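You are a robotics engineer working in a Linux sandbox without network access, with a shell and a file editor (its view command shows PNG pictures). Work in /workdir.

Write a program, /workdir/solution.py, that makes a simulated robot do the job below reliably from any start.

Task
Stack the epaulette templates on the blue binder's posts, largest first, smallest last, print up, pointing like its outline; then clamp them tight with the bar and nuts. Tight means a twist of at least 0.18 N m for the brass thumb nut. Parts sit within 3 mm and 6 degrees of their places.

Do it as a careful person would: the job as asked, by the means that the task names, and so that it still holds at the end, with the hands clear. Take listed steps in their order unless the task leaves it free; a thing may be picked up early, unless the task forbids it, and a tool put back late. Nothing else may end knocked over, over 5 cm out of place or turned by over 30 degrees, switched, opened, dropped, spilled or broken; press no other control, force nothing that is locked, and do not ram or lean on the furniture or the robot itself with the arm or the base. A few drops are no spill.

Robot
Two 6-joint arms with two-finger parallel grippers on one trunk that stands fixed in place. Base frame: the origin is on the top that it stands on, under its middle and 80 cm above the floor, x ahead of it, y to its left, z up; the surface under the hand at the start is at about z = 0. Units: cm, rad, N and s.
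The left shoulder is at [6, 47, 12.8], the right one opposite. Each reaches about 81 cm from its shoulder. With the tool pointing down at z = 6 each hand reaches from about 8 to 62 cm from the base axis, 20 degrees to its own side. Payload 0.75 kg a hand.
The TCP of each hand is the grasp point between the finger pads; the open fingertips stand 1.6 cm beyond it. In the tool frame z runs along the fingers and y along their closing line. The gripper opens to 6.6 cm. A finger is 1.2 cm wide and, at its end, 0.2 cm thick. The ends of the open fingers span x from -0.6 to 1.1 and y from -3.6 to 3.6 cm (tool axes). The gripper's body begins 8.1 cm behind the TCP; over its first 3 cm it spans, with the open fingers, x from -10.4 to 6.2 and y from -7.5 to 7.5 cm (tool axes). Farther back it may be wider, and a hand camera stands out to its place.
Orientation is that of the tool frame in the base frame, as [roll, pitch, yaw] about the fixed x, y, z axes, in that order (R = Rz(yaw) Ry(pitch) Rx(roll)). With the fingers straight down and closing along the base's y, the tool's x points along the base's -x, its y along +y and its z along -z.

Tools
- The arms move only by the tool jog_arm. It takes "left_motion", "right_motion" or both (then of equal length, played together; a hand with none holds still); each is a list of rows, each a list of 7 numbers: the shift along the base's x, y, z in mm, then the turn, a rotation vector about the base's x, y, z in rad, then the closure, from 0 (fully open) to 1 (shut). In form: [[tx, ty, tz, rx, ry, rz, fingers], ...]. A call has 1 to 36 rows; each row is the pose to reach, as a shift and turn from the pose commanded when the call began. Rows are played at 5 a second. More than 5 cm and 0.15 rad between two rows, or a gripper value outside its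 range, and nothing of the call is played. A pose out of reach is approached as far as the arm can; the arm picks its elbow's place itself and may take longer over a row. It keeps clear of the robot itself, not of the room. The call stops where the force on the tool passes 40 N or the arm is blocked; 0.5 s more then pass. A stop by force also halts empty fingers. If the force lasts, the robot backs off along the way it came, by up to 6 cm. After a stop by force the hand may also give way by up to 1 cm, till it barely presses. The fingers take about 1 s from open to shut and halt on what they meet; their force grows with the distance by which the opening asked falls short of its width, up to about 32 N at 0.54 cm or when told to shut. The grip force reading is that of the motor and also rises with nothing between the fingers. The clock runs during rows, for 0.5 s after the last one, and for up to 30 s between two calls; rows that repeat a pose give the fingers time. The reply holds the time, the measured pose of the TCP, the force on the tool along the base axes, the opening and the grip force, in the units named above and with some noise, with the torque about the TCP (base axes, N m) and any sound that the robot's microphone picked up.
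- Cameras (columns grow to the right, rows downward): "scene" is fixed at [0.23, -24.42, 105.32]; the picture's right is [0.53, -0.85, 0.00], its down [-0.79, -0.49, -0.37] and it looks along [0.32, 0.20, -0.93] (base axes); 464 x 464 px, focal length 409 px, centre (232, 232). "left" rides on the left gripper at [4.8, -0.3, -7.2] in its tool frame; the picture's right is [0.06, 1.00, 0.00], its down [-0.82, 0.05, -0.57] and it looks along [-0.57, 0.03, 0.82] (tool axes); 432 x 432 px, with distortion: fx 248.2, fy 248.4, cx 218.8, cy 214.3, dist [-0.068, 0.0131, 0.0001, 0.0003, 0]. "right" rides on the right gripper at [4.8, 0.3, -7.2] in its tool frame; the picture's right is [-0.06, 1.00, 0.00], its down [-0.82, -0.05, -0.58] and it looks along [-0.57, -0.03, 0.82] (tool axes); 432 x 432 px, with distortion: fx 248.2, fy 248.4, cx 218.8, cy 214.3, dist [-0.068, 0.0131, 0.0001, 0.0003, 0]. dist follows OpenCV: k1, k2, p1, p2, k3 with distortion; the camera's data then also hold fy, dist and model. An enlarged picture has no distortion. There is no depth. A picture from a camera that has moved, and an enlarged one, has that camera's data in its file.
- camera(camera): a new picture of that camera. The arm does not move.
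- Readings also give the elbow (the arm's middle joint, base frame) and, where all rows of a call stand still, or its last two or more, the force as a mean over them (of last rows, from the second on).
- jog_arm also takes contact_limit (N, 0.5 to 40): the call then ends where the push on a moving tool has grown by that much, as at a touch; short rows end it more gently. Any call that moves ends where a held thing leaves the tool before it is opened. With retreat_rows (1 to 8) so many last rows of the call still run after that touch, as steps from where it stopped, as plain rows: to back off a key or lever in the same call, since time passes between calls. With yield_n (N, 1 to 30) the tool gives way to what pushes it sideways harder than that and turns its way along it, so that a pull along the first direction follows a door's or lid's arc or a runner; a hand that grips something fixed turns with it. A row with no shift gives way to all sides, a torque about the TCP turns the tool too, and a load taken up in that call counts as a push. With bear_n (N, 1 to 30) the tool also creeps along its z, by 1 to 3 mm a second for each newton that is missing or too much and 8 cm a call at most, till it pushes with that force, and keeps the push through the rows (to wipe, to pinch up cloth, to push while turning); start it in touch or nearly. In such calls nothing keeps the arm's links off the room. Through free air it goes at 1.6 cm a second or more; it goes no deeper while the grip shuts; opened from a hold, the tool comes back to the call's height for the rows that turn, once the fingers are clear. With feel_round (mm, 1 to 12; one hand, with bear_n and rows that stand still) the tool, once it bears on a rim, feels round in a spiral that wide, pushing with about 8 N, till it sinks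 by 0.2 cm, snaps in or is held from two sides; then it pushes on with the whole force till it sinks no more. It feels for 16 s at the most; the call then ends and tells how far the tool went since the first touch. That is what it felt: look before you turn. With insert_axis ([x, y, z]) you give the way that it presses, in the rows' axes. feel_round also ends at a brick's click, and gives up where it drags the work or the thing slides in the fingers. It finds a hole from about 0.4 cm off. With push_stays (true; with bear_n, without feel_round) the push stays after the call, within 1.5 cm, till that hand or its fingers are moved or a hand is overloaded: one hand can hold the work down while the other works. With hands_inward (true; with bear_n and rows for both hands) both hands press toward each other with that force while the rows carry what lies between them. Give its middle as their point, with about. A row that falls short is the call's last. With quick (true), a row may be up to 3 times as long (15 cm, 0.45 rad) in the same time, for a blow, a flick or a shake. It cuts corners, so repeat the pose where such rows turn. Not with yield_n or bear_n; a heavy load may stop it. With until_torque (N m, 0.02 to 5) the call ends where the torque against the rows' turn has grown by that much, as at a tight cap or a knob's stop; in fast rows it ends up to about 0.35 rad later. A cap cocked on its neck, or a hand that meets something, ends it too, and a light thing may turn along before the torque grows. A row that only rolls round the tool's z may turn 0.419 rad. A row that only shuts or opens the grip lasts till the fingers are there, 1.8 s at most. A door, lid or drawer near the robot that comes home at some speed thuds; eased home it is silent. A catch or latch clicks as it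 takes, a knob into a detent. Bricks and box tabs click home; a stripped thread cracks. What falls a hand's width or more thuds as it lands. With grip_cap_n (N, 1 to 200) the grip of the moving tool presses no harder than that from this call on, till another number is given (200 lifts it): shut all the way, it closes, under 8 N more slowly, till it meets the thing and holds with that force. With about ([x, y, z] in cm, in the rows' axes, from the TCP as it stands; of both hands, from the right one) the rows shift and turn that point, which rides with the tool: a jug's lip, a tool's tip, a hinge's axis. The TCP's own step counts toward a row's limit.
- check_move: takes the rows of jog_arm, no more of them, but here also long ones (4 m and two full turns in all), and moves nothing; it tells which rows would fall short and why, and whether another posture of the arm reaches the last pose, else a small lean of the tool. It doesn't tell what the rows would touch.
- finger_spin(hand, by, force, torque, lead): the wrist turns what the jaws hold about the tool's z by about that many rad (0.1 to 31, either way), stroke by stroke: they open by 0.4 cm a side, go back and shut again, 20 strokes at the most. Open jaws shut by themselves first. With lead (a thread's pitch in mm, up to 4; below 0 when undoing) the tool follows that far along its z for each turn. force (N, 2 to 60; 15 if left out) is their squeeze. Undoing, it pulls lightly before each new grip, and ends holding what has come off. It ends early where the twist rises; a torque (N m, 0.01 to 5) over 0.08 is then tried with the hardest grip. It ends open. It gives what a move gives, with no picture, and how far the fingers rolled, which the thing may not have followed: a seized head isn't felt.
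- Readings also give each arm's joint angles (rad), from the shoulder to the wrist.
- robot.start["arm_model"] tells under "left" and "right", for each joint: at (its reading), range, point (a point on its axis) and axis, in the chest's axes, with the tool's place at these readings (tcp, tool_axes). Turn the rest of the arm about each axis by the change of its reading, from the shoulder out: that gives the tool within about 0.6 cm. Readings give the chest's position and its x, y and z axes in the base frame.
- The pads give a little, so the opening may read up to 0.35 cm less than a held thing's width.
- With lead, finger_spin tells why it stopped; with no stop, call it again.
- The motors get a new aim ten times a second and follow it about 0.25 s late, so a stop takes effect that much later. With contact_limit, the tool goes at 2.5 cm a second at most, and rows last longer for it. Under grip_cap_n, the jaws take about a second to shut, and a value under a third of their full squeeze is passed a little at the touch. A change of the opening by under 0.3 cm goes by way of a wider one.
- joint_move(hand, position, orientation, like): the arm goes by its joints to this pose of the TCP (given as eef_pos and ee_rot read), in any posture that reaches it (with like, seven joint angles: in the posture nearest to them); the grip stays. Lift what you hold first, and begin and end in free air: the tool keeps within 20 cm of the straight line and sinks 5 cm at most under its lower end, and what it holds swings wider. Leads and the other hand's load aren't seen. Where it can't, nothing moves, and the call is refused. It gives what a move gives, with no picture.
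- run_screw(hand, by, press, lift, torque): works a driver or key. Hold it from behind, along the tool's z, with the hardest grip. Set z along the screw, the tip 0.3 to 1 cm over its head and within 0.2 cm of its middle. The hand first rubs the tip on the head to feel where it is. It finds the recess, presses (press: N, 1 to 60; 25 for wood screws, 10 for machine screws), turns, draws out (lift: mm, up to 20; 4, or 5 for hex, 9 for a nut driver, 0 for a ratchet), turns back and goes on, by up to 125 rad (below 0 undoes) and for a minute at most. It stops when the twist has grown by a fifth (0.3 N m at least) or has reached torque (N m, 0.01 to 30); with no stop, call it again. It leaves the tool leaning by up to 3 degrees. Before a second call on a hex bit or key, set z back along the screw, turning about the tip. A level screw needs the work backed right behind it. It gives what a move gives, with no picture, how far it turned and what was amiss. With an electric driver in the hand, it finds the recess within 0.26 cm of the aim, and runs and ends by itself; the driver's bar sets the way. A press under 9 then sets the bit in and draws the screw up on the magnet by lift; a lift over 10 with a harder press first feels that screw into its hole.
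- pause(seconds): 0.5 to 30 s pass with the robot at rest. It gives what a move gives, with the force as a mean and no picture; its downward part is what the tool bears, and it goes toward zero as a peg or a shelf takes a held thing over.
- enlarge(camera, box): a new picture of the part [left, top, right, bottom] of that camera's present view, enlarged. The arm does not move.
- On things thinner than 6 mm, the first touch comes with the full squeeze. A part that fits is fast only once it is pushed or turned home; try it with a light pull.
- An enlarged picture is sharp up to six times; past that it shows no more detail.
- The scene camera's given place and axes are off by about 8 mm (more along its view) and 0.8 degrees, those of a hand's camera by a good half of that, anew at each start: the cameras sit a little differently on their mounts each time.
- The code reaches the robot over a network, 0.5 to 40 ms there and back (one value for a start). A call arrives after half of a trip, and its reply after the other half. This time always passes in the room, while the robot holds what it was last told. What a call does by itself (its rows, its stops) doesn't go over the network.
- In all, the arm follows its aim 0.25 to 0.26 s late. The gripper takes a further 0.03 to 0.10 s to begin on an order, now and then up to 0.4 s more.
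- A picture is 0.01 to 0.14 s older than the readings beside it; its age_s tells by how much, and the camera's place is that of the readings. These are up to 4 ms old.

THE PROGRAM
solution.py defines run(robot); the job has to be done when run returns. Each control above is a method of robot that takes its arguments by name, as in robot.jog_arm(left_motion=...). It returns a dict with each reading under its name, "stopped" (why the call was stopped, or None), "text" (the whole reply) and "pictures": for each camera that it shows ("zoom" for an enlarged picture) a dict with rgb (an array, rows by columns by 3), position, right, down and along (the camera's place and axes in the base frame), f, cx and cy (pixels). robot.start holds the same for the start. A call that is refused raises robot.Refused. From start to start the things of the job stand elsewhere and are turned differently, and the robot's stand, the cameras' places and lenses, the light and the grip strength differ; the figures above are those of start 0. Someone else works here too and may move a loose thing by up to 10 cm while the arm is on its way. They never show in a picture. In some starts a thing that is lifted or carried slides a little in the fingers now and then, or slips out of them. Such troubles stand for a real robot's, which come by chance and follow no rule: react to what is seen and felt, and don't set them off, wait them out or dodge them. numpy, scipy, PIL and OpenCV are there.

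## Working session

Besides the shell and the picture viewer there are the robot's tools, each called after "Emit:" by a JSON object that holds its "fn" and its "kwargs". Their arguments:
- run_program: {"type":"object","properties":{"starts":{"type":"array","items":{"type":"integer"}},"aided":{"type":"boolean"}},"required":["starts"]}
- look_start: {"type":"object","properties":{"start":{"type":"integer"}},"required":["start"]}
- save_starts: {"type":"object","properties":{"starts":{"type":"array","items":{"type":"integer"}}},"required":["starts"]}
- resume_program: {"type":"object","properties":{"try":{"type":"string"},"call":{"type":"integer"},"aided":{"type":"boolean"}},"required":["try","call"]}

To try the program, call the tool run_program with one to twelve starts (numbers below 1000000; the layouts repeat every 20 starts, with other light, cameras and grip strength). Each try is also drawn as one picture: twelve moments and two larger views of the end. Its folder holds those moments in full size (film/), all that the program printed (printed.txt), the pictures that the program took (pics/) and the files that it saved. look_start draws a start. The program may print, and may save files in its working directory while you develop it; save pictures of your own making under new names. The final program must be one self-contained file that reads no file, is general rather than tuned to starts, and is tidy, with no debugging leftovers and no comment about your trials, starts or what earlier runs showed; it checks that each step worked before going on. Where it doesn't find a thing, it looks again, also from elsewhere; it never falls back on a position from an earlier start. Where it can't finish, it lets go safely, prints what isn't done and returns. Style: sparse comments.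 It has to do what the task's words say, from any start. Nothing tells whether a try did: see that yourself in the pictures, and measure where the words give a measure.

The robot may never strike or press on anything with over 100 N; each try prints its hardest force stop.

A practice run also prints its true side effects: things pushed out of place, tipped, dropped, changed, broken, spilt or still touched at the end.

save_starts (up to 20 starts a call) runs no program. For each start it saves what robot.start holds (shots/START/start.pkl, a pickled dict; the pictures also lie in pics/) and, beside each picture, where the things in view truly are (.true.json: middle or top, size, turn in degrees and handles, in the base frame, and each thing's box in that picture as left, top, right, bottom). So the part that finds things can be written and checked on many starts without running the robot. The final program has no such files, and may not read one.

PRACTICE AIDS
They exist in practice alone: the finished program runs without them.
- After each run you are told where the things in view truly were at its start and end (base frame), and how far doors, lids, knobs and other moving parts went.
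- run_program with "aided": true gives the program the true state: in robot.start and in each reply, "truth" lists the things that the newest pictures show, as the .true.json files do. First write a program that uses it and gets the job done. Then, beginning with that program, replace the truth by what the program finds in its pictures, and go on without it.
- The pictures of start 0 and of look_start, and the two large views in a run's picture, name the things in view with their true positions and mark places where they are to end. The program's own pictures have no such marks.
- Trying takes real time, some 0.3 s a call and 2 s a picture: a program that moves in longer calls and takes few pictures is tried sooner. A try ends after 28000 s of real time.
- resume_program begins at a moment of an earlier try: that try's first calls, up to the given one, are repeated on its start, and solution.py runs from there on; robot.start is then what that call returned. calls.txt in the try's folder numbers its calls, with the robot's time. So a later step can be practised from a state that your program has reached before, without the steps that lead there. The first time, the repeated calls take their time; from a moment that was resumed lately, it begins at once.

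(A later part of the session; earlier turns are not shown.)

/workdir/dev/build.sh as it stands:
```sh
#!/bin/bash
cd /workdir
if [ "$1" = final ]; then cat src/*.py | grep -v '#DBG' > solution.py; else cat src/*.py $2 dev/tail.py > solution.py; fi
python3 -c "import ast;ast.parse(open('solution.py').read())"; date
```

```bash
cd /workdir && cat src/h_nuts.py dev/tail.py dev/sum.py && dev/build.sh
```

```text
# ---------------------------------------------------------------- nuts

NUT_OPENING = NUT.width + 1.5
STROKE = 2.7
SEAT_TWIST, TIGHT_TWIST, AIMED_TWIST = 0.11, 0.18, 0.29
SPINS = np.linspace(-2.75, 2.75, 23)


def nut_grasp(yaw, lean):
    """Tool pose in the nut's frame: the pads' middle on its axis, the tips just clear of what it lies on."""
    axes = pointing_down(yaw, lean)
    depth = NUT_HEIGHT - 0.35 - 0.45 * np.cos(lean) - TIP_HALF * abs(np.sin(lean))
    return Pose(-depth * UP - axes @ (0.28, 0, TIP_Z - 0.45), axes)


class Clamper:
    """Puts the nuts on the posts and screws them down."""

    def __init__(self, bench):
        self.bench = bench

    def clears_binder(self, tool):
        """Whether the open fingers and the gripper's body stay off the posts and the stack."""
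        bench = self.bench
        rings = [bench.post(side) + circle_edges(0, NUT_RADIUS, 6, 0.6)[0] for side in (-1, 1)]
        x, y, z = tool.inv()(np.concatenate([bench.stack_corners()] + rings)).T
        rise = TIP_Z - z
        in_body = (z < -6) & (x > -11.5) & (x < 8) & (np.abs(y) < 8.5)
        in_fingers = (rise > 0) & (np.abs(x - TIP_X) < 0.8 + 0.3 * rise) & (np.abs(y) < 2.6 + 0.5 * rise)
        return not np.any(in_body | in_fingers)

    def turn_at_post(self, arm, post, hold):
        """The pose for the held nut just touching the post that needs the least roll, or None."""
        looking = (hold.inv() @ Pose(R=DOWN)).yaw
        for spin in sorted(SPINS, key=lambda spin: abs(spin - arm.spin)):
            yaw = Pose(R=arm.facing(post, spin) @ DOWN).yaw - looking
            nut = level(*(post + NUT_HEIGHT * UP), yaw)
            if arm.reaches(*[nut.raised(dz) @ hold.inv() for dz in (-1, 2.5)]):
                return nut
        return None

    def plan(self, view, nut, post):
        """The most upright grasp with bare ground under the fingers that also reaches the post."""
        bench, options = self.bench, []
        ground = nut((0, 0, -NUT_HEIGHT))
        paths = np.array([(x, side * y, 0) for x in (-0.5, 0, 0.5) for side in (-1, 1) for y in np.arange(1.6, 2.9, 0.2)])
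        for yaw in ALL_ROUND[::3]:
            heading = (nut @ nut_grasp(yaw, 0) @ Pose(R=DOWN)).yaw
            clutter = roughness(view, level(*ground, heading)(paths)).mean()
            for arm, lean in product(bench.arms, (0.0, 0.15, 0.3, 0.42, 0.55, -0.2, -0.4)):
                grasp = nut_grasp(yaw, lean)
                tool = nut @ grasp
                slant = (tool @ Pose(R=DOWN)).tilt
                if slant < 0.6 and arm.span(tool.raised(2.2)) < MAX_SPAN:
                    cost = slant + 0.3 * abs(lean) + 0.2 * (lean < 0) + 3 * abs(tool.R[2, 1]) + 6 * clutter
                    cost += 0.02 * norm(tool.minus(arm.tool)[3:]) + 0.15 * (arm is not bench.busy)
                    options.append((cost, arm, lean, grasp))
        gets_there = {}
        for _, arm, lean, grasp in sorted(options, key=lambda option: option[0]):
            tool = nut @ grasp
            if gets_there.get((arm, lean), True) and self.clears_binder(tool) and arm.reaches(tool, tool.raised(2.2)):
                gets_there[arm, lean] = self.turn_at_post(arm, post, grasp.inv()) is not None
                if gets_there[arm, lean] and bench.can_come_down(arm, tool):
                    print("  plan", arm.side, lean, round(_, 2))  #DBG
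                    return arm, grasp
        raise Trouble("the nut is out of reach")

    def locate(self):
        """Finds a loose nut with a hand's camera."""
        bench = self.bench
        for spot in bench.candidates(NUT):
            view = bench.overlook(spot.pose.p, max(POST_Z + 4 - spot.pose.p[2], 4)).look()
            heights = (spot.pose.p[2],) if spot.sure and spot.pose.p[2] > 3 else NUT_HEIGHTS
            fits = [fit for _, fit in spot_nuts(view, spot.pose.p, 11, heights)
                    if all(norm((fit.pose.p - bench.post(side))[:2]) > 2 for side in bench.capped)]
            for fit in fits:  #DBG
                print(f"  nut {fit.support:.2f} {fit.seen:.2f}", fit.pose.p, round(np.degrees(fit.pose.tilt)))  #DBG
            if fits:
                pose = min(fits, key=lambda fit: norm(fit.pose.p - spot.pose.p)).pose
                bench.spots = [spot for spot in bench.spots if norm(spot.pose.p - pose.p) > 2]
                return view, pose if pose.tilt > 0.3 else Pose(pose.p)

    def pick(self, side):
        bench = self.bench
        view, nut = self.locate()
        arm, grasp = self.plan(view, nut, bench.post(side))
        bench.take_turn(arm)
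        arm.aim_width(NUT_OPENING)
        bench.travel(arm, (nut @ grasp).raised(2.2), rest=3)
        guesses = [nut.nudged(np.r_[3 * shift, 0, 0, 0, 0]) for shift in SEEKING]
        tilt = 0.15 if nut.tilt else 0.003
        fit = fit_nut(arm.look(), guesses, (0.3, 0.3, 0.02 + tilt, tilt, tilt, 0.01))
        print(f"  near {fit.support:.2f} {fit.seen:.2f}", mm(fit.pose.minus(nut)))  #DBG
        if not fit.good(0.55):
            raise Trouble("the nut is not where it was")
        bench.grasp(arm, NUT, fit.pose @ grasp)
        return arm, arm.tool.inv() @ fit.pose

    def sight_held(self, arm, hold):
        """The nut's pose in the hand; only a clear change of its height or tilt is believed."""
        view, guess = arm.look(), arm.tool @ hold
        fit = fit_nut(view, [guess], (0.3, 0.3, 0.03, 0.003, 0.003, 0.01))
        if not fit.good(0.7):
            guesses = [arm.tool @ hold.nudged(np.array([x, 0, z, 0, pitch, 0]))
                       for pitch, x, z in product((0, -0.3, 0.3), (0, -0.4, 0.4), (0, 0.5))]
            slid = fit_nut(view, guesses, (0.3, 0.15))
            fit = slid if slid.support > fit.support + 0.12 else fit
        print(f"  held {fit.support:.2f} {fit.seen:.2f}", mm((arm.tool.inv() @ fit.pose).minus(hold)))  #DBG
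        if not fit.good(0.5):
            raise Trouble("the nut is not seen in the hand")
        return arm.tool.inv() @ fit.pose

    def place(self, arm, hold, side):
        """Slips the nut over the post, down to where the thread begins."""
        bench = self.bench
        nut = self.turn_at_post(arm, bench.post(side), hold)
        if nut is None:
            raise Trouble("the hand cannot bring the nut to the post")
        arm.go(arm.above(arm.tool, arm.tool.p[2] + 3), step=1.5)
        bench.travel(arm, nut.raised(2.4) @ hold.inv())
        for shift in SEEKING:
            arm.go(nut.raised(1.2) @ hold.inv(), step=1.0, rest=3)
            hold = self.sight_held(arm, hold)
            touching = nut.nudged(np.r_[shift, 0, 0, 0, 0]) @ hold.inv()
            bench.lower_past(arm, touching, hold((0, 0, -NUT_HEIGHT)), 0.5, (0.0, -0.5, -1.0))
            hold = self.sight_held(arm, hold)
            miss = arm.tool(hold.p) - nut.p
            print("  nut on post", miss)  #DBG
            if miss[2] < -0.45 and norm(miss[:2]) < 0.5:
                bench.release(arm)
                arm.go(arm.tool.raised(3), step=1.0, rest=3)
                return
            arm.go(arm.tool.raised(1.5), step=0.8)
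        raise Trouble("the nut does not go over the post")

    def sight_on_post(self, arm, guess):
        """The camera's place and the middle of the nut's face as seen from it, or None."""
        view = arm.look()
        fit = fit_nut(view, [Pose(guess + (*(3 * shift), 0)) for shift in SEEKING])
        print(f"    on post {fit.support:.2f} {fit.seen:.2f}", fit.pose.p - guess)  #DBG
        return (view.pose.p, fit.pose.p) if fit.good(0.58) else None

    def cap(self, side):
        """Gets a nut onto the post."""
        bench = self.bench
        for _ in range(6):
            try:
                arm, hold = self.pick(side)
                self.place(arm, hold, side)
            except Lost:
                raise
            except Trouble as trouble:
                print("TROUBLE", trouble)  #DBG
                arm = bench.busy
                bench.let_go()
                if arm is None or norm((arm.tool.p - bench.post(side))[:2]) > 3:
                    bench.spots = []
                    continue
                arm = bench.overlook(bench.post(side), 4.5)
            seen = self.sight_on_post(arm, bench.post(side) + 0.6 * UP)
            print("  capped", seen and seen[1] - bench.post(side))  #DBG
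            if seen and norm((seen[1] - bench.post(side))[:2]) < 0.5 and seen[1][2] < POST_Z + 0.95:
                bench.capped.append(side)
                return
            if seen:
                bench.note(NUT, Pose(seen[1]), True)
        raise Trouble("a nut is not on its post")

    def turning_pose(self, arm, top, spin):
        """The tool upright on the nut's axis, its tips as low on the nut as keeps them clear of the bar."""
        tips = max(top[2] - 1.1, self.bench.top + 0.55)
        return Pose((*top[:2], tips + TIP_Z), arm.facing(top, spin))

    def wind_back(self, arm, top):
        """Rolls the open hand back for a stroke. A look before and one after tell where the nut is."""
        first = self.sight_on_post(arm, top)
        if arm.roll(-STROKE - arm.spin, rest=3, until_torque=0.15):
            raise Trouble("the open fingers caught on something")
        sightings = [seen for seen in (first, self.sight_on_post(arm, top)) if seen]
        if not sightings:
            raise Trouble("the nut is not seen on its post")
        return merge(sightings)

    def centre(self, arm, top):
        goal = self.turning_pose(arm, top, arm.spin)
        point = goal.inv()(top)
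        miss = arm.tool(point) - top
        if norm(miss[:2]) > 0.13 or abs(miss[2]) > 0.25:
            arm.settle(goal, 0.09, 3, point=point, weights=(1, 1, 0.5, 4, 4, 0))
            arm.relax()
        miss = arm.tool(point) - top
        print("  centre", top - self.bench.post(1 if norm(top - self.bench.post(1)) < 3 else -1), miss, round(np.degrees((arm.tool @ Pose(R=DOWN)).tilt), 1))  #DBG
        if norm(miss[:2]) > 0.35 or abs(miss[2]) > 0.45:
            raise Trouble("the hand does not come to the nut's axis")

    def approach(self, arm, top):
        """Brings the open fingers round the nut, rolled back for a stroke."""
        arm.aim_width(NUT_OPENING)
        self.bench.travel(arm, self.turning_pose(arm, top, -STROKE + 1.3).raised(2.4))
        arm.anchor()
        arm.grip(NUT_OPENING, rest=2)
        top = self.wind_back(arm, top)
        goal = self.turning_pose(arm, top, -STROKE)
        arm.go(goal.raised(1.6), step=1.0, rest=1)
        arm.go(goal.raised(0.4), step=0.6, rest=1)
        self.centre(arm, top)
        return top

    def grip_nut(self, arm):
        arm.grip(0, grip_cap_n=200)
        if abs(arm.width - NUT.width) > 0.5:
            raise Trouble("the fingers missed the nut")

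    def turn_to_seat(self, arm):
        """Turns in steps that get shorter as the twist grows. Gives the most that the nut bore."""
        idle = []
        for _ in range(4):
            arm.roll(0.03)
            idle.append(arm.twist)
        self.grip_nut(arm)
        twists, borne, slips = [0.0], 0.0, 0
        while arm.spin < STROKE and borne < AIMED_TWIST and slips < 14:
            free = len(twists) > 3 and twists[-1] < SEAT_TWIST and borne < TIGHT_TWIST
            arm.expect_no(arm.roll(0.22 if free else 0.04))
            twists.append(arm.twist - np.mean(idle))
            borne = max(borne, np.mean(twists[-2:]))
            slips += borne > TIGHT_TWIST
        print(f"  twists {borne:.2f} {np.mean(idle):.2f}", np.array(twists), arm.reply[arm.side + "_finger_force"], arm.force)  #DBG
        return borne

    def drive(self, arm, top):
        """Turns the nut stroke by stroke. Gives its place and the twist that it bore."""
        borne = 0.0
        for _ in range(12):
            if top[2] > self.bench.top + NUT_HEIGHT + 0.15:
                self.grip_nut(arm)
                arm.roll(STROKE - arm.spin, until_torque=SEAT_TWIST + 0.03)
            else:
                borne = self.turn_to_seat(arm)
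            print(f"  stroke {arm.spin:.2f} twist {arm.twist:.2f}", arm.force, arm.tool.p - top, arm.adrift)  #DBG
            arm.grip(NUT_OPENING, rest=2)
            if arm.adrift or borne > TIGHT_TWIST or norm((arm.tool.p - top)[:2]) > 0.45:
                break
            top = self.wind_back(arm, top)
            self.centre(arm, top)
        arm.go(arm.tool.raised(2.4), step=1.0)
        return top, borne

    def screw(self, side, seated=False):
        bench = self.bench
        top = bench.post(side) + (-0.2 if seated else 0.5) * UP
        arm = min(bench.arms, key=lambda arm: arm.span(self.turning_pose(arm, top, 0)) - 3 * (arm is bench.busy))
        for _ in range(6):
            try:
                bench.take_turn(arm)
                top, borne = self.drive(arm, self.approach(arm, top))
                if borne > TIGHT_TWIST + 0.05:
                    return
            except Trouble as trouble:
                print("TROUBLE", trouble)  #DBG
                bench.let_go()
                bench.sight_binder(bench.overlook(bench.on_posts(POST_Z).p, 4.5), moved=True)
                top = np.r_[bench.post(side)[:2], top[2]]
        raise Trouble("a nut is not tight")


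def run(robot):
    bench = Bench(robot)
    stacker, clamper = Stacker(bench), Clamper(bench)
    steps = [("find the binder", bench.prepare)]
    steps += [(f"stack the {shape.name}", partial(stacker.stack, shape)) for shape in TEMPLATES + [BAR]]
    steps += [("put on the first nut", partial(clamper.cap, -1)), ("put on the second nut", partial(clamper.cap, 1)),
              ("tighten the first nut", partial(clamper.screw, -1)), ("tighten the second nut", partial(clamper.screw, 1)),
              ("check that the first nut is still tight", partial(clamper.screw, -1, True))]
    try:
        while steps:
            print("==", steps[0][0], max(arm.reply["t"] for arm in bench.arms))  #DBG
            steps[0][1]()
            steps.pop(0)
    except Trouble as trouble:
        print(f"Stopped: {trouble}. Not done: {', '.join(name for name, _ in steps)}.")
    try:
        bench.let_go()
        bench.clear_view()
    except Trouble as trouble:
        print(f"The hands could not be put aside: {trouble}.")
    bench.scene.enlarge(bench.binder.p, 9)  #DBG


# ---- development only
import pickle as _pk, traceback as _tb, builtins as _bi
np.set_printoptions(precision=2, suppress=True, linewidth=170)
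_log = []
def mm(d): return (d * np.repeat([10, 57.3], 3)).round(1)
class _Rec:
    def __init__(s, r): s._r = r; s.start = r.start; s.Refused = r.Refused; s.n = 0
    def __getattr__(s, name):
        f = getattr(s._r, name)
        def g(**k):
            r = f(**k); s.n += 1
            _log.append(dict(kind='call', n=s.n, name=name, args=k, reply={a: b for a, b in r.items() if a != 'truth'}))
            return r
        return g
_rec = None
_out = []
def print(*a):
    _out.append(f"[{_rec.n}] " + " ".join(str(x) for x in a))
_look = Arm.look
def _look2(self):
    v = _look(self); _log.append(dict(kind='view', n=_rec.n, side=self.side, pose=(v.pose.p, v.pose.R), tool=(self.tool.p, self.tool.R), width=self.width)); return v
Arm.look = _look2
_run = run
def run(robot):
    global _rec
    _rec = _Rec(robot); _rec.now = robot.start
    if 'left' not in robot.start['pictures']:
        _rec.start = dict(robot.start, pictures={k: robot.camera(camera=k)['pictures'][k] for k in ('left', 'right', 'scene')})
    _log.append(dict(kind='start', reply=dict(_rec.start)))
    try:
        _run(_rec)
    except Exception:
        print(_tb.format_exc()); _bi.print('EXC', _tb.format_exc()[-300:])
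    finally:
        _pk.dump(_log, open('log.pkl', 'wb')); open('out.txt', 'w').write("\n".join(_out) + "\n")
if 'OFFSET' not in globals():
    def OFFSET(): return np.zeros(6)
import sys, glob, re, numpy as np
for d in sorted(glob.glob(f'/workdir/runs/{sys.argv[1]}*')):
    try: L = open(d + '/out.txt').read().split('\n')
    except FileNotFoundError: print(d, 'no out'); continue
    steps = [l for l in L if '== ' in l]
    print(d.split('/')[-1], '| last:', steps[-1] if steps else '', '| calls', re.findall(r'\[(\d+)\]', '\n'.join(l[:7] for l in L))[-1])
    step = ''
    for i, l in enumerate(L):
        if '== ' in l: step = l.split('== ')[1].rsplit(' ', 1)[0].split(' the ')[-1]
        v = re.search(r'held (\S+) (\S+) \[(.*)\]', l)
        if v:
            x = np.array(v.group(3).split(), float)
            if np.abs(x[:3]).max() > 3 or np.abs(x[3:]).max() > 5 or float(v.group(1)) < .62: print('   ', step, l[:100])
        if re.search('TROUBLE|Stopped|Traceback|Error|could not', l): print('   ', step, l[:150])
        if 'twists' in l: print('   ', re.sub(r'\s+', ' ', l.replace('0.', '.'))[:130])
    n = lambda k: sum(k in l for l in L)
    print('    holes', n(' holes '), 'nutpost', n('nut on post'), 'strokes', n(' stroke '), 'sights', n(' sight '))
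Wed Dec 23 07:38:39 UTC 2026
```

Emit:
{"fn": "run_program", "kwargs": {"starts": [18,2,14,5,7,9,10,11]}}

```text
start 18: the program ran to its end; ended at 847 s after 684 calls; force stops 0; side effects: none; picture: runs/018_start18/film.png
truly, at the start (base frame, cm): epaulette template middle [31.5, 30.8, 1.9], turned -90.0 degrees; epaulette template middle [23.5, -12.8, 1.9], turned -90.0 degrees; epaulette template middle [39.5, -12.8, 1.9], turned -90.0 degrees; epaulette template middle [23.5, 30.8, 1.9], turned -90.0 degrees; epaulette template middle [39.5, 30.8, 1.9], turned -90.0 degrees; epaulette template middle [31.5, -12.8, 1.9], turned -90.0 degrees; clamp bar middle [24.0, 9.0, 2.1], turned -90.0 degrees; brass thumb nut middle [44.0, 16.4, 1.2], turned 118.0 degrees; brass thumb nut middle [25.6, -1.4, 1.6], turned -135.0 degrees; template binder middle [34.5, 9.0, 3.9], turned -90.0 degrees; template board middle [31.5, 9.0, 0.9], turned -90.0 degrees; iron pattern weight middle [24.0, 45.0, 2.4], turned 90.0 degrees; rubber stamp middle [43.0, 46.0, 3.9], turned 115.0 degrees; iron pattern weight middle [31.5, 49.5, 2.4], turned 90.0 degrees; pen pot middle [25.0, 59.0, 4.9], turned 90.0 degrees; tape measure middle [57.4, -24.7, 0.8], its own corners [[62.9, -50.5, 1.2], [50.6, 11.6, 1.6], [50.6, 11.5, 0.0], [62.8, -49.4, 0.0]], 50% lying open
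truly, at the end (base frame, cm): epaulette template middle [34.5, 9.5, 2.3], turned -91.0 degrees; epaulette template middle [34.5, 9.6, 2.7], turned -91.0 degrees; epaulette template middle [34.5, 9.6, 3.1], turned -90.0 degrees; epaulette template middle [34.5, 9.7, 3.5], turned -91.0 degrees; epaulette template middle [34.5, 9.5, 3.9], turned -91.0 degrees; epaulette template middle [34.5, 9.6, 4.3], turned -90.0 degrees; clamp bar middle [34.6, 9.6, 4.9], turned -90.0 degrees; brass thumb nut middle [34.5, 6.6, 6.0], turned 97.0 degrees; brass thumb nut middle [34.5, 12.6, 6.0], turned -127.0 degrees; pen pot middle [25.0, 59.0, 4.9], turned 90.0 degrees; iron pattern weight middle [31.5, 49.5, 2.4], turned 90.0 degrees; iron pattern weight middle [24.0, 45.0, 2.4], turned 90.0 degrees; blank pattern card middle [31.3, -41.5, 0.1], turned 90.0 degrees; rubber stamp middle [43.0, 46.0, 3.9], turned 115.0 degrees; ink pad middle [42.0, 57.5, 0.8], turned 90.0 degrees; cuff tab pattern middle [53.5, -42.9, 0.1], turned 90.0 degrees

start 2: the program ran to its end; ended at 737 s after 630 calls; force stops 0; side effects: none; picture: runs/018_start2/film.png
truly, at the start (base frame, cm): epaulette template middle [31.5, 30.8, 1.9], turned -90.0 degrees; epaulette template middle [23.5, -12.8, 1.9], turned -90.0 degrees; epaulette template middle [39.5, -12.8, 1.9], turned -90.0 degrees; epaulette template middle [23.5, 30.8, 1.9], turned -90.0 degrees; epaulette template middle [39.5, 30.8, 1.9], turned -90.0 degrees; epaulette template middle [31.5, -12.8, 1.9], turned -90.0 degrees; clamp bar middle [24.0, 9.0, 2.1], turned -90.0 degrees; brass thumb nut middle [48.9, 31.3, 0.7], turned 29.0 degrees; brass thumb nut middle [30.5, 19.9, 1.6], turned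 88.0 degrees; blank pattern card middle [31.2, -41.5, 0.1], turned 90.0 degrees; cuff tab pattern middle [53.5, -42.9, 0.1], turned 90.0 degrees; waist tab pattern middle [54.5, -42.2, 0.3], turned 90.0 degrees; pocket facing pattern middle [54.2, -42.1, 0.2], turned 90.0 degrees; pocket flap pattern middle [56.0, -37.9, 0.4], turned 90.0 degrees; foil wrapped pen middle [60.9, -51.2, 0.5], turned 172.0 degrees; amber ballpoint pen middle [60.6, -52.2, 0.4], turned 173.0 degrees
truly, at the end (base frame, cm): epaulette template middle [34.4, 9.2, 2.3], turned -91.0 degrees; epaulette template middle [34.4, 9.1, 2.7], turned -91.0 degrees; epaulette template middle [34.5, 9.1, 3.1], turned -90.0 degrees; epaulette template middle [34.5, 9.1, 3.5], turned -90.0 degrees; epaulette template middle [34.5, 9.1, 3.9], turned -90.0 degrees; epaulette template middle [34.4, 9.2, 4.3], turned -90.0 degrees; clamp bar middle [34.4, 9.2, 4.9], turned -90.0 degrees; brass thumb nut middle [34.4, 6.1, 6.0], turned -18.0 degrees; brass thumb nut middle [34.4, 12.1, 6.0], turned 72.0 degrees; pen pot middle [25.0, 59.0, 4.9], turned 90.0 degrees; iron pattern weight middle [31.5, 49.5, 2.4], turned 90.0 degrees; iron pattern weight middle [24.0, 45.0, 2.4], turned 90.0 degrees; rubber stamp middle [43.0, 46.0, 3.9], turned 115.0 degrees; blank pattern card middle [31.2, -41.5, 0.1], turned 90.0 degrees; ink pad middle [42.0, 57.5, 0.8], turned 90.0 degrees; waist tab pattern middle [54.5, -42.2, 0.3], turned 90.0 degrees

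start 14: the program ran to its end; ended at 714 s after 611 calls; force stops 0; side effects: none; picture: runs/018_start14/film.png
truly, at the start (base frame, cm): epaulette template middle [31.5, 35.8, 1.9], turned -90.0 degrees; epaulette template middle [23.5, -7.8, 1.9], turned -90.0 degrees; epaulette template middle [39.5, -7.8, 1.9], turned -90.0 degrees; epaulette template middle [23.5, 35.8, 1.9], turned -90.0 degrees; epaulette template middle [39.5, 35.8, 1.9], turned -90.0 degrees; epaulette template middle [31.5, -7.8, 1.9], turned -90.0 degrees; clamp bar middle [24.0, 14.0, 2.1], turned -90.0 degrees; brass thumb nut middle [26.1, 3.0, 1.6], turned -33.0 degrees; brass thumb nut middle [33.8, 0.7, 1.6], turned 77.0 degrees; template binder middle [34.5, 14.0, 3.9], turned -90.0 degrees; template board middle [31.5, 14.0, 0.9], turned -90.0 degrees; iron pattern weight middle [24.0, 50.0, 2.4], turned 90.0 degrees; rubber stamp middle [43.0, 51.0, 3.9], turned 115.0 degrees; iron pattern weight middle [31.5, 54.5, 2.4], turned 90.0 degrees; pen pot middle [25.0, 64.0, 4.9], turned 90.0 degrees; eraser middle [55.0, 50.0, 0.6], turned 140.0 degrees
truly, at the end (base frame, cm): epaulette template middle [34.3, 14.1, 2.3], turned -91.0 degrees; epaulette template middle [34.4, 14.3, 2.7], turned -90.0 degrees; epaulette template middle [34.3, 14.3, 3.1], turned -90.0 degrees; epaulette template middle [34.3, 14.3, 3.5], turned -90.0 degrees; epaulette template middle [34.3, 14.2, 3.9], turned -90.0 degrees; epaulette template middle [34.3, 14.2, 4.3], turned -90.0 degrees; clamp bar middle [34.4, 14.1, 4.9], turned -90.0 degrees; brass thumb nut middle [34.3, 17.2, 6.0], turned -36.0 degrees; brass thumb nut middle [34.3, 11.2, 6.0], turned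 56.0 degrees; iron pattern weight middle [31.5, 54.5, 2.4], turned 90.0 degrees; iron pattern weight middle [24.0, 50.0, 2.4], turned 90.0 degrees; pen pot middle [25.0, 64.0, 4.9], turned 90.0 degrees; rubber stamp middle [43.0, 51.0, 3.9], turned 115.0 degrees; blank pattern card middle [31.2, -36.5, 0.1], turned 90.0 degrees; ink pad middle [42.0, 62.5, 0.8], turned 90.0 degrees; cuff tab pattern middle [53.5, -37.9, 0.1], turned 90.0 degrees

start 5: the program ran to its end; ended at 760 s after 650 calls; force stops 0; side effects: none; picture: runs/018_start5/film.png
truly, at the start (base frame, cm): epaulette template middle [31.5, 30.8, 1.9], turned -90.0 degrees; epaulette template middle [23.5, -12.8, 1.9], turned -90.0 degrees; epaulette template middle [39.5, -12.8, 1.9], turned -90.0 degrees; epaulette template middle [23.5, 30.8, 1.9], turned -90.0 degrees; epaulette template middle [39.5, 30.8, 1.9], turned -90.0 degrees; epaulette template middle [31.5, -12.8, 1.9], turned -90.0 degrees; clamp bar middle [24.0, 9.0, 2.1], turned -90.0 degrees; brass thumb nut middle [37.4, 22.0, 1.6], turned 12.0 degrees; brass thumb nut middle [26.6, -0.1, 1.6], turned -31.0 degrees; template binder middle [34.5, 9.0, 3.9], turned -90.0 degrees; template board middle [31.5, 9.0, 0.9], turned -90.0 degrees; iron pattern weight middle [24.0, 45.0, 2.4], turned 90.0 degrees; rubber stamp middle [43.0, 46.0, 3.9], turned 115.0 degrees; iron pattern weight middle [31.5, 49.5, 2.4], turned 90.0 degrees; pen pot middle [25.0, 59.0, 4.9], turned 90.0 degrees; eraser middle [55.0, 45.0, 0.6], turned 140.0 degrees
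truly, at the end (base frame, cm): epaulette template middle [34.4, 9.2, 2.3], turned -91.0 degrees; epaulette template middle [34.4, 9.3, 2.7], turned -90.0 degrees; epaulette template middle [34.4, 9.1, 3.1], turned -90.0 degrees; epaulette template middle [34.4, 9.2, 3.5], turned -90.0 degrees; epaulette template middle [34.4, 9.2, 3.9], turned -90.0 degrees; epaulette template middle [34.4, 9.1, 4.3], turned -91.0 degrees; clamp bar middle [34.4, 9.2, 4.9], turned -91.0 degrees; brass thumb nut middle [34.4, 6.2, 6.0], turned -19.0 degrees; brass thumb nut middle [34.4, 12.2, 6.0], turned -40.0 degrees; pen pot middle [25.0, 59.0, 4.9], turned 90.0 degrees; iron pattern weight middle [31.5, 49.5, 2.4], turned 90.0 degrees; iron pattern weight middle [24.0, 45.0, 2.4], turned 90.0 degrees; rubber stamp middle [43.0, 46.0, 3.9], turned 115.0 degrees; blank pattern card middle [31.2, -41.5, 0.1], turned 90.0 degrees; ink pad middle [42.0, 57.5, 0.8], turned 90.0 degrees; waist tab pattern middle [54.5, -42.2, 0.3], turned 90.0 degrees

start 7: the program ran to its end; ended at 809 s after 691 calls; force stops 0; side effects: none; picture: runs/018_start7/film.png
truly, at the start (base frame, cm): epaulette template middle [31.5, 30.8, 1.9], turned -90.0 degrees; epaulette template middle [23.5, -12.8, 1.9], turned -90.0 degrees; epaulette template middle [39.5, -12.8, 1.9], turned -90.0 degrees; epaulette template middle [23.5, 30.8, 1.9], turned -90.0 degrees; epaulette template middle [39.5, 30.8, 1.9], turned -90.0 degrees; epaulette template middle [31.5, -12.8, 1.9], turned -90.0 degrees; clamp bar middle [24.0, 9.0, 2.1], turned -90.0 degrees; brass thumb nut middle [51.7, 18.7, 0.7], turned -120.0 degrees; brass thumb nut middle [25.6, 17.8, 1.6], turned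 -160.0 degrees; blank pattern card middle [31.2, -41.5, 0.1], turned 90.0 degrees; cuff tab pattern middle [53.5, -42.9, 0.1], turned 90.0 degrees; waist tab pattern middle [54.5, -42.2, 0.3], turned 90.0 degrees; pocket facing pattern middle [54.2, -42.1, 0.2], turned 90.0 degrees; pocket flap pattern middle [56.0, -37.9, 0.4], turned 90.0 degrees; foil wrapped pen middle [60.9, -51.2, 0.5], turned 172.0 degrees; amber ballpoint pen middle [60.6, -52.2, 0.4], turned 173.0 degrees
truly, at the end (base frame, cm): epaulette template middle [34.6, 9.0, 2.3], turned -90.0 degrees; epaulette template middle [34.6, 9.1, 2.7], turned -90.0 degrees; epaulette template middle [34.5, 9.1, 3.1], turned -91.0 degrees; epaulette template middle [34.5, 9.1, 3.5], turned -91.0 degrees; epaulette template middle [34.6, 9.0, 3.9], turned -90.0 degrees; epaulette template middle [34.5, 9.0, 4.3], turned -90.0 degrees; clamp bar middle [34.5, 9.0, 4.9], turned -91.0 degrees; brass thumb nut middle [34.5, 6.1, 6.0], turned 139.0 degrees; brass thumb nut middle [34.5, 12.1, 6.0], turned -177.0 degrees; pen pot middle [25.0, 59.0, 4.9], turned 90.0 degrees; iron pattern weight middle [31.5, 49.5, 2.4], turned 90.0 degrees; iron pattern weight middle [24.0, 45.0, 2.4], turned 90.0 degrees; rubber stamp middle [43.0, 46.0, 3.9], turned 115.0 degrees; blank pattern card middle [31.2, -41.5, 0.1], turned 90.0 degrees; ink pad middle [42.0, 57.5, 0.8], turned 90.0 degrees; cuff tab pattern middle [53.5, -42.9, 0.1], turned 90.0 degrees

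start 9: the program ran to its end; ended at 395 s after 295 calls; force stops 0; side effects: none; picture: runs/018_start9/film.png
truly, at the start (base frame, cm): epaulette template middle [26.5, 35.8, 1.9], turned -90.0 degrees; epaulette template middle [18.5, -7.8, 1.9], turned -90.0 degrees; epaulette template middle [34.5, -7.8, 1.9], turned -90.0 degrees; epaulette template middle [18.5, 35.8, 1.9], turned -90.0 degrees; epaulette template middle [34.5, 35.8, 1.9], turned -90.0 degrees; epaulette template middle [26.5, -7.8, 1.9], turned -90.0 degrees; clamp bar middle [19.0, 14.0, 2.1], turned -90.0 degrees; brass thumb nut middle [36.4, 1.8, 1.6], turned -44.0 degrees; brass thumb nut middle [21.2, 3.1, 1.6], turned -54.0 degrees; cuff tab pattern middle [48.5, -37.9, 0.1], turned 90.0 degrees; waist tab pattern middle [49.5, -37.2, 0.3], turned 90.0 degrees; rubber stamp middle [38.0, 51.0, 3.9], turned 115.0 degrees; pocket facing pattern middle [49.2, -37.1, 0.2], turned 90.0 degrees; iron pattern weight middle [26.5, 54.5, 2.4], turned 90.0 degrees; foil wrapped pen middle [55.9, -46.2, 0.5], turned 172.0 degrees; amber ballpoint pen middle [55.6, -47.2, 0.4], turned 173.0 degrees
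truly, at the end (base frame, cm): epaulette template middle [29.5, 14.0, 2.3], turned -90.0 degrees; epaulette template middle [29.6, 13.9, 2.7], turned -90.0 degrees; epaulette template middle [29.4, 13.9, 3.1], turned -90.0 degrees; epaulette template middle [18.5, 35.8, 1.9], turned -90.0 degrees; epaulette template middle [34.5, 35.8, 1.9], turned -90.0 degrees; epaulette template middle [26.5, -7.8, 1.9], turned -90.0 degrees; clamp bar middle [19.0, 14.0, 2.1], turned -90.0 degrees; brass thumb nut middle [36.4, 1.8, 1.6], turned -44.0 degrees; brass thumb nut middle [21.2, 3.1, 1.6], turned -54.0 degrees; rubber stamp middle [38.0, 51.0, 3.9], turned 115.0 degrees; iron pattern weight middle [26.5, 54.5, 2.4], turned 90.0 degrees; iron pattern weight middle [19.0, 50.0, 2.4], turned 90.0 degrees; pen pot middle [20.0, 64.0, 4.9], turned 90.0 degrees; ink pad middle [37.0, 62.5, 0.8], turned 90.0 degrees; blank pattern card middle [26.2, -36.5, 0.1], turned 90.0 degrees; eraser middle [50.0, 50.0, 0.6], turned 140.0 degrees

start 10: the program ran to its end; ended at 774 s after 660 calls; force stops 0; side effects: none; picture: runs/018_start10/film.png
truly, at the start (base frame, cm): epaulette template middle [26.5, 35.8, 1.9], turned -90.0 degrees; epaulette template middle [18.5, -7.8, 1.9], turned -90.0 degrees; epaulette template middle [34.5, -7.8, 1.9], turned -90.0 degrees; epaulette template middle [18.5, 35.8, 1.9], turned -90.0 degrees; epaulette template middle [34.5, 35.8, 1.9], turned -90.0 degrees; epaulette template middle [26.5, -7.8, 1.9], turned -90.0 degrees; clamp bar middle [19.0, 14.0, 2.1], turned -90.0 degrees; brass thumb nut middle [22.5, 25.1, 1.6], turned 8.0 degrees; brass thumb nut middle [31.5, 2.4, 1.6], turned 74.0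 degrees; cuff tab pattern middle [48.5, -37.9, 0.1], turned 90.0 degrees; waist tab pattern middle [49.5, -37.2, 0.3], turned 90.0 degrees; pocket facing pattern middle [49.2, -37.1, 0.2], turned 90.0 degrees; foil wrapped pen middle [55.9, -46.2, 0.5], turned 172.0 degrees; amber ballpoint pen middle [55.6, -47.2, 0.4], turned 173.0 degrees; blank pattern card middle [26.2, -36.5, 0.1], turned 90.0 degrees; pocket flap pattern middle [51.0, -32.9, 0.4], turned 90.0 degrees
truly, at the end (base frame, cm): epaulette template middle [29.5, 14.1, 2.3], turned -90.0 degrees; epaulette template middle [29.6, 14.0, 2.7], turned -91.0 degrees; epaulette template middle [29.5, 14.0, 3.1], turned -90.0 degrees; epaulette template middle [29.6, 14.1, 3.5], turned -90.0 degrees; epaulette template middle [29.5, 14.1, 3.9], turned -90.0 degrees; epaulette template middle [29.6, 14.1, 4.3], turned -91.0 degrees; clamp bar middle [29.5, 14.1, 4.9], turned -90.0 degrees; brass thumb nut middle [29.6, 11.0, 6.0], turned -23.0 degrees; brass thumb nut middle [29.6, 17.0, 6.0], turned 64.0 degrees; rubber stamp middle [38.0, 51.0, 3.9], turned 115.0 degrees; iron pattern weight middle [26.5, 54.5, 2.4], turned 90.0 degrees; pen pot middle [20.0, 64.0, 4.9], turned 90.0 degrees; iron pattern weight middle [19.0, 50.0, 2.4], turned 90.0 degrees; ink pad middle [37.0, 62.5, 0.8], turned 90.0 degrees; blank pattern card middle [26.2, -36.5, 0.1], turned 90.0 degrees; eraser middle [50.0, 50.0, 0.6], turned 140.0 degrees

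start 11: the program ran to its end; ended at 725 s after 592 calls; force stops 0; side effects: none; picture: runs/018_start11/film.png
truly, at the start (base frame, cm): epaulette template middle [31.5, 30.8, 1.9], turned -90.0 degrees; epaulette template middle [23.5, -12.8, 1.9], turned -90.0 degrees; epaulette template middle [39.5, -12.8, 1.9], turned -90.0 degrees; epaulette template middle [23.5, 30.8, 1.9], turned -90.0 degrees; epaulette template middle [39.5, 30.8, 1.9], turned -90.0 degrees; epaulette template middle [31.5, -12.8, 1.9], turned -90.0 degrees; clamp bar middle [24.0, 9.0, 2.1], turned -90.0 degrees; brass thumb nut middle [47.1, 22.1, 0.7], turned 101.0 degrees; brass thumb nut middle [22.5, -1.0, 1.6], turned 73.0 degrees; template binder middle [34.5, 9.0, 3.9], turned -90.0 degrees; template board middle [31.5, 9.0, 0.9], turned -90.0 degrees; iron pattern weight middle [24.0, 45.0, 2.4], turned 90.0 degrees; rubber stamp middle [43.0, 46.0, 3.9], turned 115.0 degrees; iron pattern weight middle [31.5, 49.5, 2.4], turned 90.0 degrees; pen pot middle [25.0, 59.0, 4.9], turned 90.0 degrees; tape measure middle [57.4, -24.7, 0.8], its own corners [[62.9, -50.5, 1.2], [50.6, 11.6, 1.6], [50.6, 11.5, 0.0], [62.8, -49.4, 0.0]], 50% lying open
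truly, at the end (base frame, cm): epaulette template middle [34.6, 9.0, 2.3], turned -90.0 degrees; epaulette template middle [34.5, 9.0, 2.7], turned -90.0 degrees; epaulette template middle [34.5, 9.1, 3.1], turned -90.0 degrees; epaulette template middle [34.5, 9.1, 3.5], turned -91.0 degrees; epaulette template middle [34.5, 9.1, 3.9], turned -90.0 degrees; epaulette template middle [34.5, 9.0, 4.3], turned -90.0 degrees; clamp bar middle [34.6, 9.1, 4.9], turned -90.0 degrees; brass thumb nut middle [34.5, 6.1, 6.0], turned 66.0 degrees; brass thumb nut middle [34.5, 12.1, 6.0], turned 79.0 degrees; pen pot middle [25.0, 59.0, 4.9], turned 90.0 degrees; iron pattern weight middle [31.5, 49.5, 2.4], turned 90.0 degrees; iron pattern weight middle [24.0, 45.0, 2.4], turned 90.0 degrees; blank pattern card middle [31.3, -41.5, 0.1], turned 90.0 degrees; rubber stamp middle [43.0, 46.0, 3.9], turned 115.0 degrees; ink pad middle [42.0, 57.5, 0.8], turned 90.0 degrees; cuff tab pattern middle [53.5, -42.9, 0.1], turned 90.0 degrees
```

```bash
cd /workdir && python3 dev/sum.py 018; tail -20 runs/018_start9/out.txt; cat runs/018_start9/printed.txt
```

```text
018_start10 | last: [636] == check that the first nut is still tight 750.7 | calls 655
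    template S [228]   held 0.96 0.78 [-21.7  -2.1  -0.   -0.3   1.    1. ]
    second nut [320] TROUBLE the nut is not where it was
    [422] twists .05 .02 [ . .05 .01 .05 .01 .02 .02 .07 .04 .07 .02 -. .04 .03 .03 .03 .02 .03 .07 .04 .04 .03 .04 .05 .02 .06 .03 .0
    [462] twists .08 .01 [. .06 .02 .02 .04 .05 .06 .02 .09 .06 .06 .06 .04 .07 .06 .02 .06 .02 .06 .01 .02 .05 .07 .06 .07 .02 .04 .0
    [494] twists .29 .01 [. .11 .12 .12 .14 .16 .13 .15 .16 .19 .18 .02 .03 .15 .18 .17 .21 .23 .25 .26 .29 .29] 24.4 [-2. -.1 .8]
    [570] twists .05 .02 [ . .01 .03 .06 .02 .04 .01 -. .05 .04 .01 .05 .03 .03 .05 .04 .04 .03 .04 .01 .01 .02 .03 .03 .04 .03 .01 .0
    [606] twists .06 .01 [ . .07 .01 .02 .02 -.01 .03 .06 .02 .04 .01 .02 . .03 .03 .02 .04 .08 .03 .02 .03 .02 .06 . .02 .03 .01 .05]
    [634] twists .26 .01 [. .11 .12 .12 .16 .18 .19 .21 .26 .22 .28 .19 .19 .14 .06 .07 .15 .21 .21 .32] 24.9 [-1.3 -.8 1. ]
    [655] twists .37 .02 [. .09 .06 .05 .35 .38] 25.5 [-.6 -1.6 .9]
    holes 32 nutpost 2 strokes 17 sights 14
018_start11 | last: [568] == check that the first nut is still tight 698.0 | calls 586
    [416] twists .11 .02 [ . .04 .05 . .04 .03 .04 .05 .07 .05 .07 .05 .03 .04 .04 .03 -.02 .02 .04 .02 .04 .03 .01 .03 -.02 .04 .06 .
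    [437] twists .30 .02 [. .17 .13 .16 .23 .13 .17 .1 .2 .23 .27 .3 .29] 32.9 [ .1 -.2 .4]
    [516] twists .06 .03 [. .03 .05 .05 .01 .04 .01 .05 .03 .04 .06 .03 .01 .02 .03 .04 .04 .03 .06 .01 .03 .04 .04 .03 .01 .03 .04 .0
    [552] twists .05 .04 [ . .04 .05 .02 -.01 .05 .04 .04 .04 . .02 .01 .01 .06 .04 .03 . .04 .05 .03 .03 .02 .01 .04 . . .02 .04] 32.
    [566] twists .30 .03 [. .07 .08 .1 .28 .31] 33.2 [-1.1 .5 -.3]
    [586] twists .30 .05 [. .21 .28 .33] 33.5 [-1.4 .1 4.1]
    holes 29 nutpost 3 strokes 17 sights 14
018_start14 | last: [585] == check that the first nut is still tight 687.0 | calls 606
    template S [214]   held 0.98 0.97 [-24.   -0.2  -0.2  -0.    0.2   0.2]
    [391] twists .07 .00 [. .05 .09 .04 .07 .05 .05 .03 .02 .08 .04 .03 .05 .06 .06 .08 .03 .04 .05 .04 .05 .05 .09 .02 .04 .06 .09 .0
    [427] twists .05 .03 [ . .02 .04 .05 -. -. .03 -. .01 .02 .02 .05 .04 -. -. .01 -. .03 .01 .04 .02 .03 .03 .02 .04 .06 -. .08] 32.
    [449] twists .32 .03 [. .11 .12 .13 .15 .05 .26 .24 .31 .33] 31.1 [ . -1.8 .6]
    [527] twists .07 .01 [. .03 .04 .01 .02 .02 .02 .07 .05 .02 .04 .03 .04 .02 .07 .01 .07 .06 .08 .06 .07 .05 .02 .04 .06 .08 .02 .0
    [563] twists .07 .01 [ . .04 .03 .01 .1 .04 .07 .07 .01 .05 .03 .07 .03 .05 .07 .02 .02 .06 .05 .06 .08 .04 .04 .06 .01 -. .06 .01
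    [583] twists .32 .01 [. .03 .11 .07 .2 .26 .3 .34] 32.3 [-.2 -1.3 -1.1]
    [606] twists .29 .04 [. .27 .32] 32.1 [ .1 -.7 .1]
    holes 28 nutpost 2 strokes 17 sights 16
018_start18 | last: [619] == check that the first nut is still tight 780.2 | calls 677
    template 3XL [46]   held 1.00 0.82 [-8.1  1.2 -0.6  0.2 -1.1 -0.8]
    template 2XL [78] TROUBLE the right arm was stopped in row 4 (right hand): the held thing left the tool; the commanded pose is now the measured one
    second nut [365]   held 0.87 0.83 [-0.5 -0.3  3.5 -4.6 -5.1 -2.1]
    second nut [372]   held 0.94 0.80 [  1.2   0.2   0.    0.5 -15.    1.3]
    first nut [385] TROUBLE a move of the left arm was refused: the rows must be a list of 1 to 36 entries
    [469] twists .08 .04 [ . .03 .01 .05 .02 -.02 . .04 . -.01 . .05 .04 -.01 .01 .01 . .02 . .01 .02 .02 .01 .02 .01 .05 .06 .1 ] 25.
    [487] twists .30 .02 [. .11 .04 .04 .25 .2 .24 .16 .34 .26] 24.5 [-.8 -1.2 2. ]
    [562] twists .06 .02 [. .04 .02 .04 .03 .09 .03 .03 .08 .02 .06 .07 .03 .05 .05 .04 .05 .03 .07 .02 .03 .04 .04 .06 .05 .06 .03 .0
    [598] twists .04 .03 [ . . .01 .01 .03 .01 .06 .02 .02 .04 .04 .02 .01 . .03 .03 -.02 . .02 .02 .03 .02 .04 .01 .02 -.02 .02 .05] 
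    [617] twists .30 .02 [. .04 .08 .09 .15 .13 .11 .07 .26 .29 .31] 25.6 [-1.5 -1.7 .4]
    first nut is still tight [653] TROUBLE the left arm was stopped in row 1 (left hand): the held thing left the tool; the commanded pose is now the measured one
    [677] twists .32 -.02 [. .25 .29 .36] 25.3 [-.5 -2.1 . ]
    holes 40 nutpost 3 strokes 17 sights 16
018_start2 | last: [601] == check that the first nut is still tight 709.6 | calls 625
    template S [207]   held 0.83 0.99 [-15.8   1.6   0.3  -0.3  -0.2  -0.1]
    [411] twists .07 .03 [ . .03 . -.01 .05 .01 .05 .05 .04 .06 .03 . .07 .07 .04 .02 .04 .01 .03 .01 .02 .03 . .04 .06 .02 .01 .02] 3
    [447] twists .05 .02 [ . .04 .06 .01 .02 .04 .05 .05 .03 .05 .05 .05 .05 . .03 .05 .03 .05 .03 .04 .02 .03 . .02 -.01 .06 .02 .06]
    [464] twists .29 .03 [. .09 .12 .11 .16 .07 .25 .28 .31] 32.8 [ .2 -1.3 .5]
    [546] twists .06 .03 [ . -. .01 .01 .05 .04 .05 .07 .04 .02 .04 -. .05 .01 .01 .03 .03 . .07 .01 .05 -.01 .02 -.01 .01 . .05 .05] 
    [582] twists .08 .01 [. .04 .05 .04 .09 .02 .06 .06 .07 .03 .03 .08 .03 .04 .02 .03 .05 .02 .03 .02 .06 .05 .05 .05 .03 .09 .07 .1
    [599] twists .32 .03 [. .08 .1 .09 .04 .25 .25 .29 .35] 33.2 [ .7 -.1 .7]
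    [625] twists .30 .01 [. .1 .13 .16 .2 .29 .32] 33.2 [ . -1.2 1. ]
    holes 28 nutpost 4 strokes 17 sights 14
018_start5 | last: [625] == check that the first nut is still tight 734.6 | calls 645
    second nut [320] TROUBLE the nut is not where it was
    [432] twists .05 .02 [ . .01 .01 .05 .02 -. .05 .06 .04 .01 -. .02 .02 .01 .02 .03 .01 -. .02 .03 .02 .03 .05 .04 .05 .05 .06 .02]
    [468] twists .06 .02 [ . .04 .02 -. .03 .05 .04 .06 .03 .06 .03 .04 .05 .01 .07 .02 -.02 .03 .08 .03 .06 .06 .01 .02 -. .06 .04 .0
    [488] twists .33 .03 [. .06 .06 .08 .14 .18 .25 .23 .29 .28 .3 .36] 32.7 [ . -.7 .5]
    [569] twists .04 .03 [ . .02 .01 .01 .04 .03 .01 .04 .01 .03 -. .01 -. .04 .01 .06 .03 .02 .04 .05 .02 .04 .01 . . .05 -. -.01] 33
    [605] twists .06 .03 [. . .05 .02 .06 .06 .05 .01 .05 .02 .03 .07 .03 .02 .01 .05 . .02 .05 .04 .02 .02 .04 .03 .04 .02 .04 .04] 3
    [623] twists .29 .02 [ . .04 .08 .06 .17 .16 -.09 .25 .27 .31] 33.0 [-1.1 -.3 . ]
    [645] twists .33 .01 [. .33 .34] 32.8 [-.5 -.3 1.1]
    holes 31 nutpost 2 strokes 17 sights 14
018_start7 | last: [663] == check that the first nut is still tight 782.7 | calls 686
    second nut [392]   held 0.55 0.80 [ 0.1  0.   0.1  0.   0.  -0. ]
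    [472] twists .09 .01 [. .05 .05 .03 .07 .04 .05 .05 .04 .03 .06 .05 .05 .03 .05 .05 .07 .03 . . .03 .06 .06 .06 .09 .08 .05 .05] 3
    [508] twists .09 .03 [ . .02 .04 .03 .01 .04 .03 .06 . .01 -.01 -.04 .02 .05 .04 .01 .04 .01 -.01 .04 -.01 .02 .08 .05 .02 .07 .09
    [525] twists .30 .03 [. .14 .22 .14 .17 .18 .25 .28 .33] 33.1 [-.5 -.6 .2]
    [606] twists .07 .01 [ . .01 .03 .11 .03 .04 .03 -. .05 .06 .03 .06 .06 .05 -.02 .03 .03 .07 .02 .05 .06 .01 .02 .06 .05 .05 .09 .
    [642] twists .05 .04 [ . .05 .03 .02 .01 -.01 . .01 .01 .03 .02 -.04 .04 .03 .06 . . .01 -.01 .01 .04 . -.02 .04 .06 .03 .04 . ] 3
    [661] twists .30 .00 [. .06 .06 .04 .02 .07 .08 .08 .23 .26 .34] 32.6 [-1.9 1.9 -.4]
    [686] twists .37 .04 [ . .19 .15 -.08 .36 .37] 32.4 [ .2 -1.4 . ]
    holes 38 nutpost 5 strokes 17 sights 14
018_start9 | last: [126] == stack the template L 169.6 | calls 294
    template L [144] TROUBLE the left arm was short of its aim
    template L [173] TROUBLE the left arm was short of its aim
    template L [201] TROUBLE the left arm was short of its aim
    template L [228] TROUBLE the left arm was short of its aim
    template L [256] TROUBLE the left arm was short of its aim
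    template L [283] TROUBLE the left arm was short of its aim
    template L [294] Stopped: the template L is not on the posts. Not done: stack the template L, stack the template M, stack the template S, stack the clamp bar, pu
    holes 12 nutpost 0 strokes 0 sights 12
[208]   noted template L [18.63 36.16  2.47] -90 2 False
[220]   plan left True 0.25
[223]   sight template L 1.00 1.00 [18.43 35.9   2.22] [-89.5   0.6]
[228] TROUBLE the left arm was short of its aim
[232]   binder left 0.91 0.94 [ 0.  -0.   0.  -0.2  0.   0. ]
[232]   placed 0.41 1.00 beneath 1.00 [-0.   0.7  0.1  0.   0.  -0. ]
[236]   noted template L [18.63 36.16  2.48] -90 2 False
[248]   plan left True 0.25
[251]   sight template L 1.00 1.00 [18.41 35.89  2.22] [-89.5   0.6]
[256] TROUBLE the left arm was short of its aim
[260]   binder left 0.91 0.95 [-0.  -0.2 -0.3 -0.1 -0.1 -0. ]
[260]   placed 0.41 1.00 beneath 1.00 [-0.1  0.5  0.1  0.   0.  -0.1]
[263]   noted template L [18.63 36.17  2.47] -90 2 False
[275]   plan left True 0.25
[278]   sight template L 1.00 1.00 [18.42 35.92  2.23] [-89.5   0.6]
[283] TROUBLE the left arm was short of its aim
[287]   binder left 0.91 0.95 [-0.1 -0.   0.1 -0.1 -0.1  0. ]
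[287]   placed 0.41 1.00 beneath 1.00 [-0.2  0.9  0.1  0.   0.  -0.1]
[290]   noted template L [18.63 36.17  2.47] -90 2 False
[294] Stopped: the template L is not on the posts. Not done: stack the template L, stack the template M, stack the template S, stack the clamp bar, put on the first nut, put on the second nut, tighten the first nut, tighten the second nut, check that the first nut is still tight.
```

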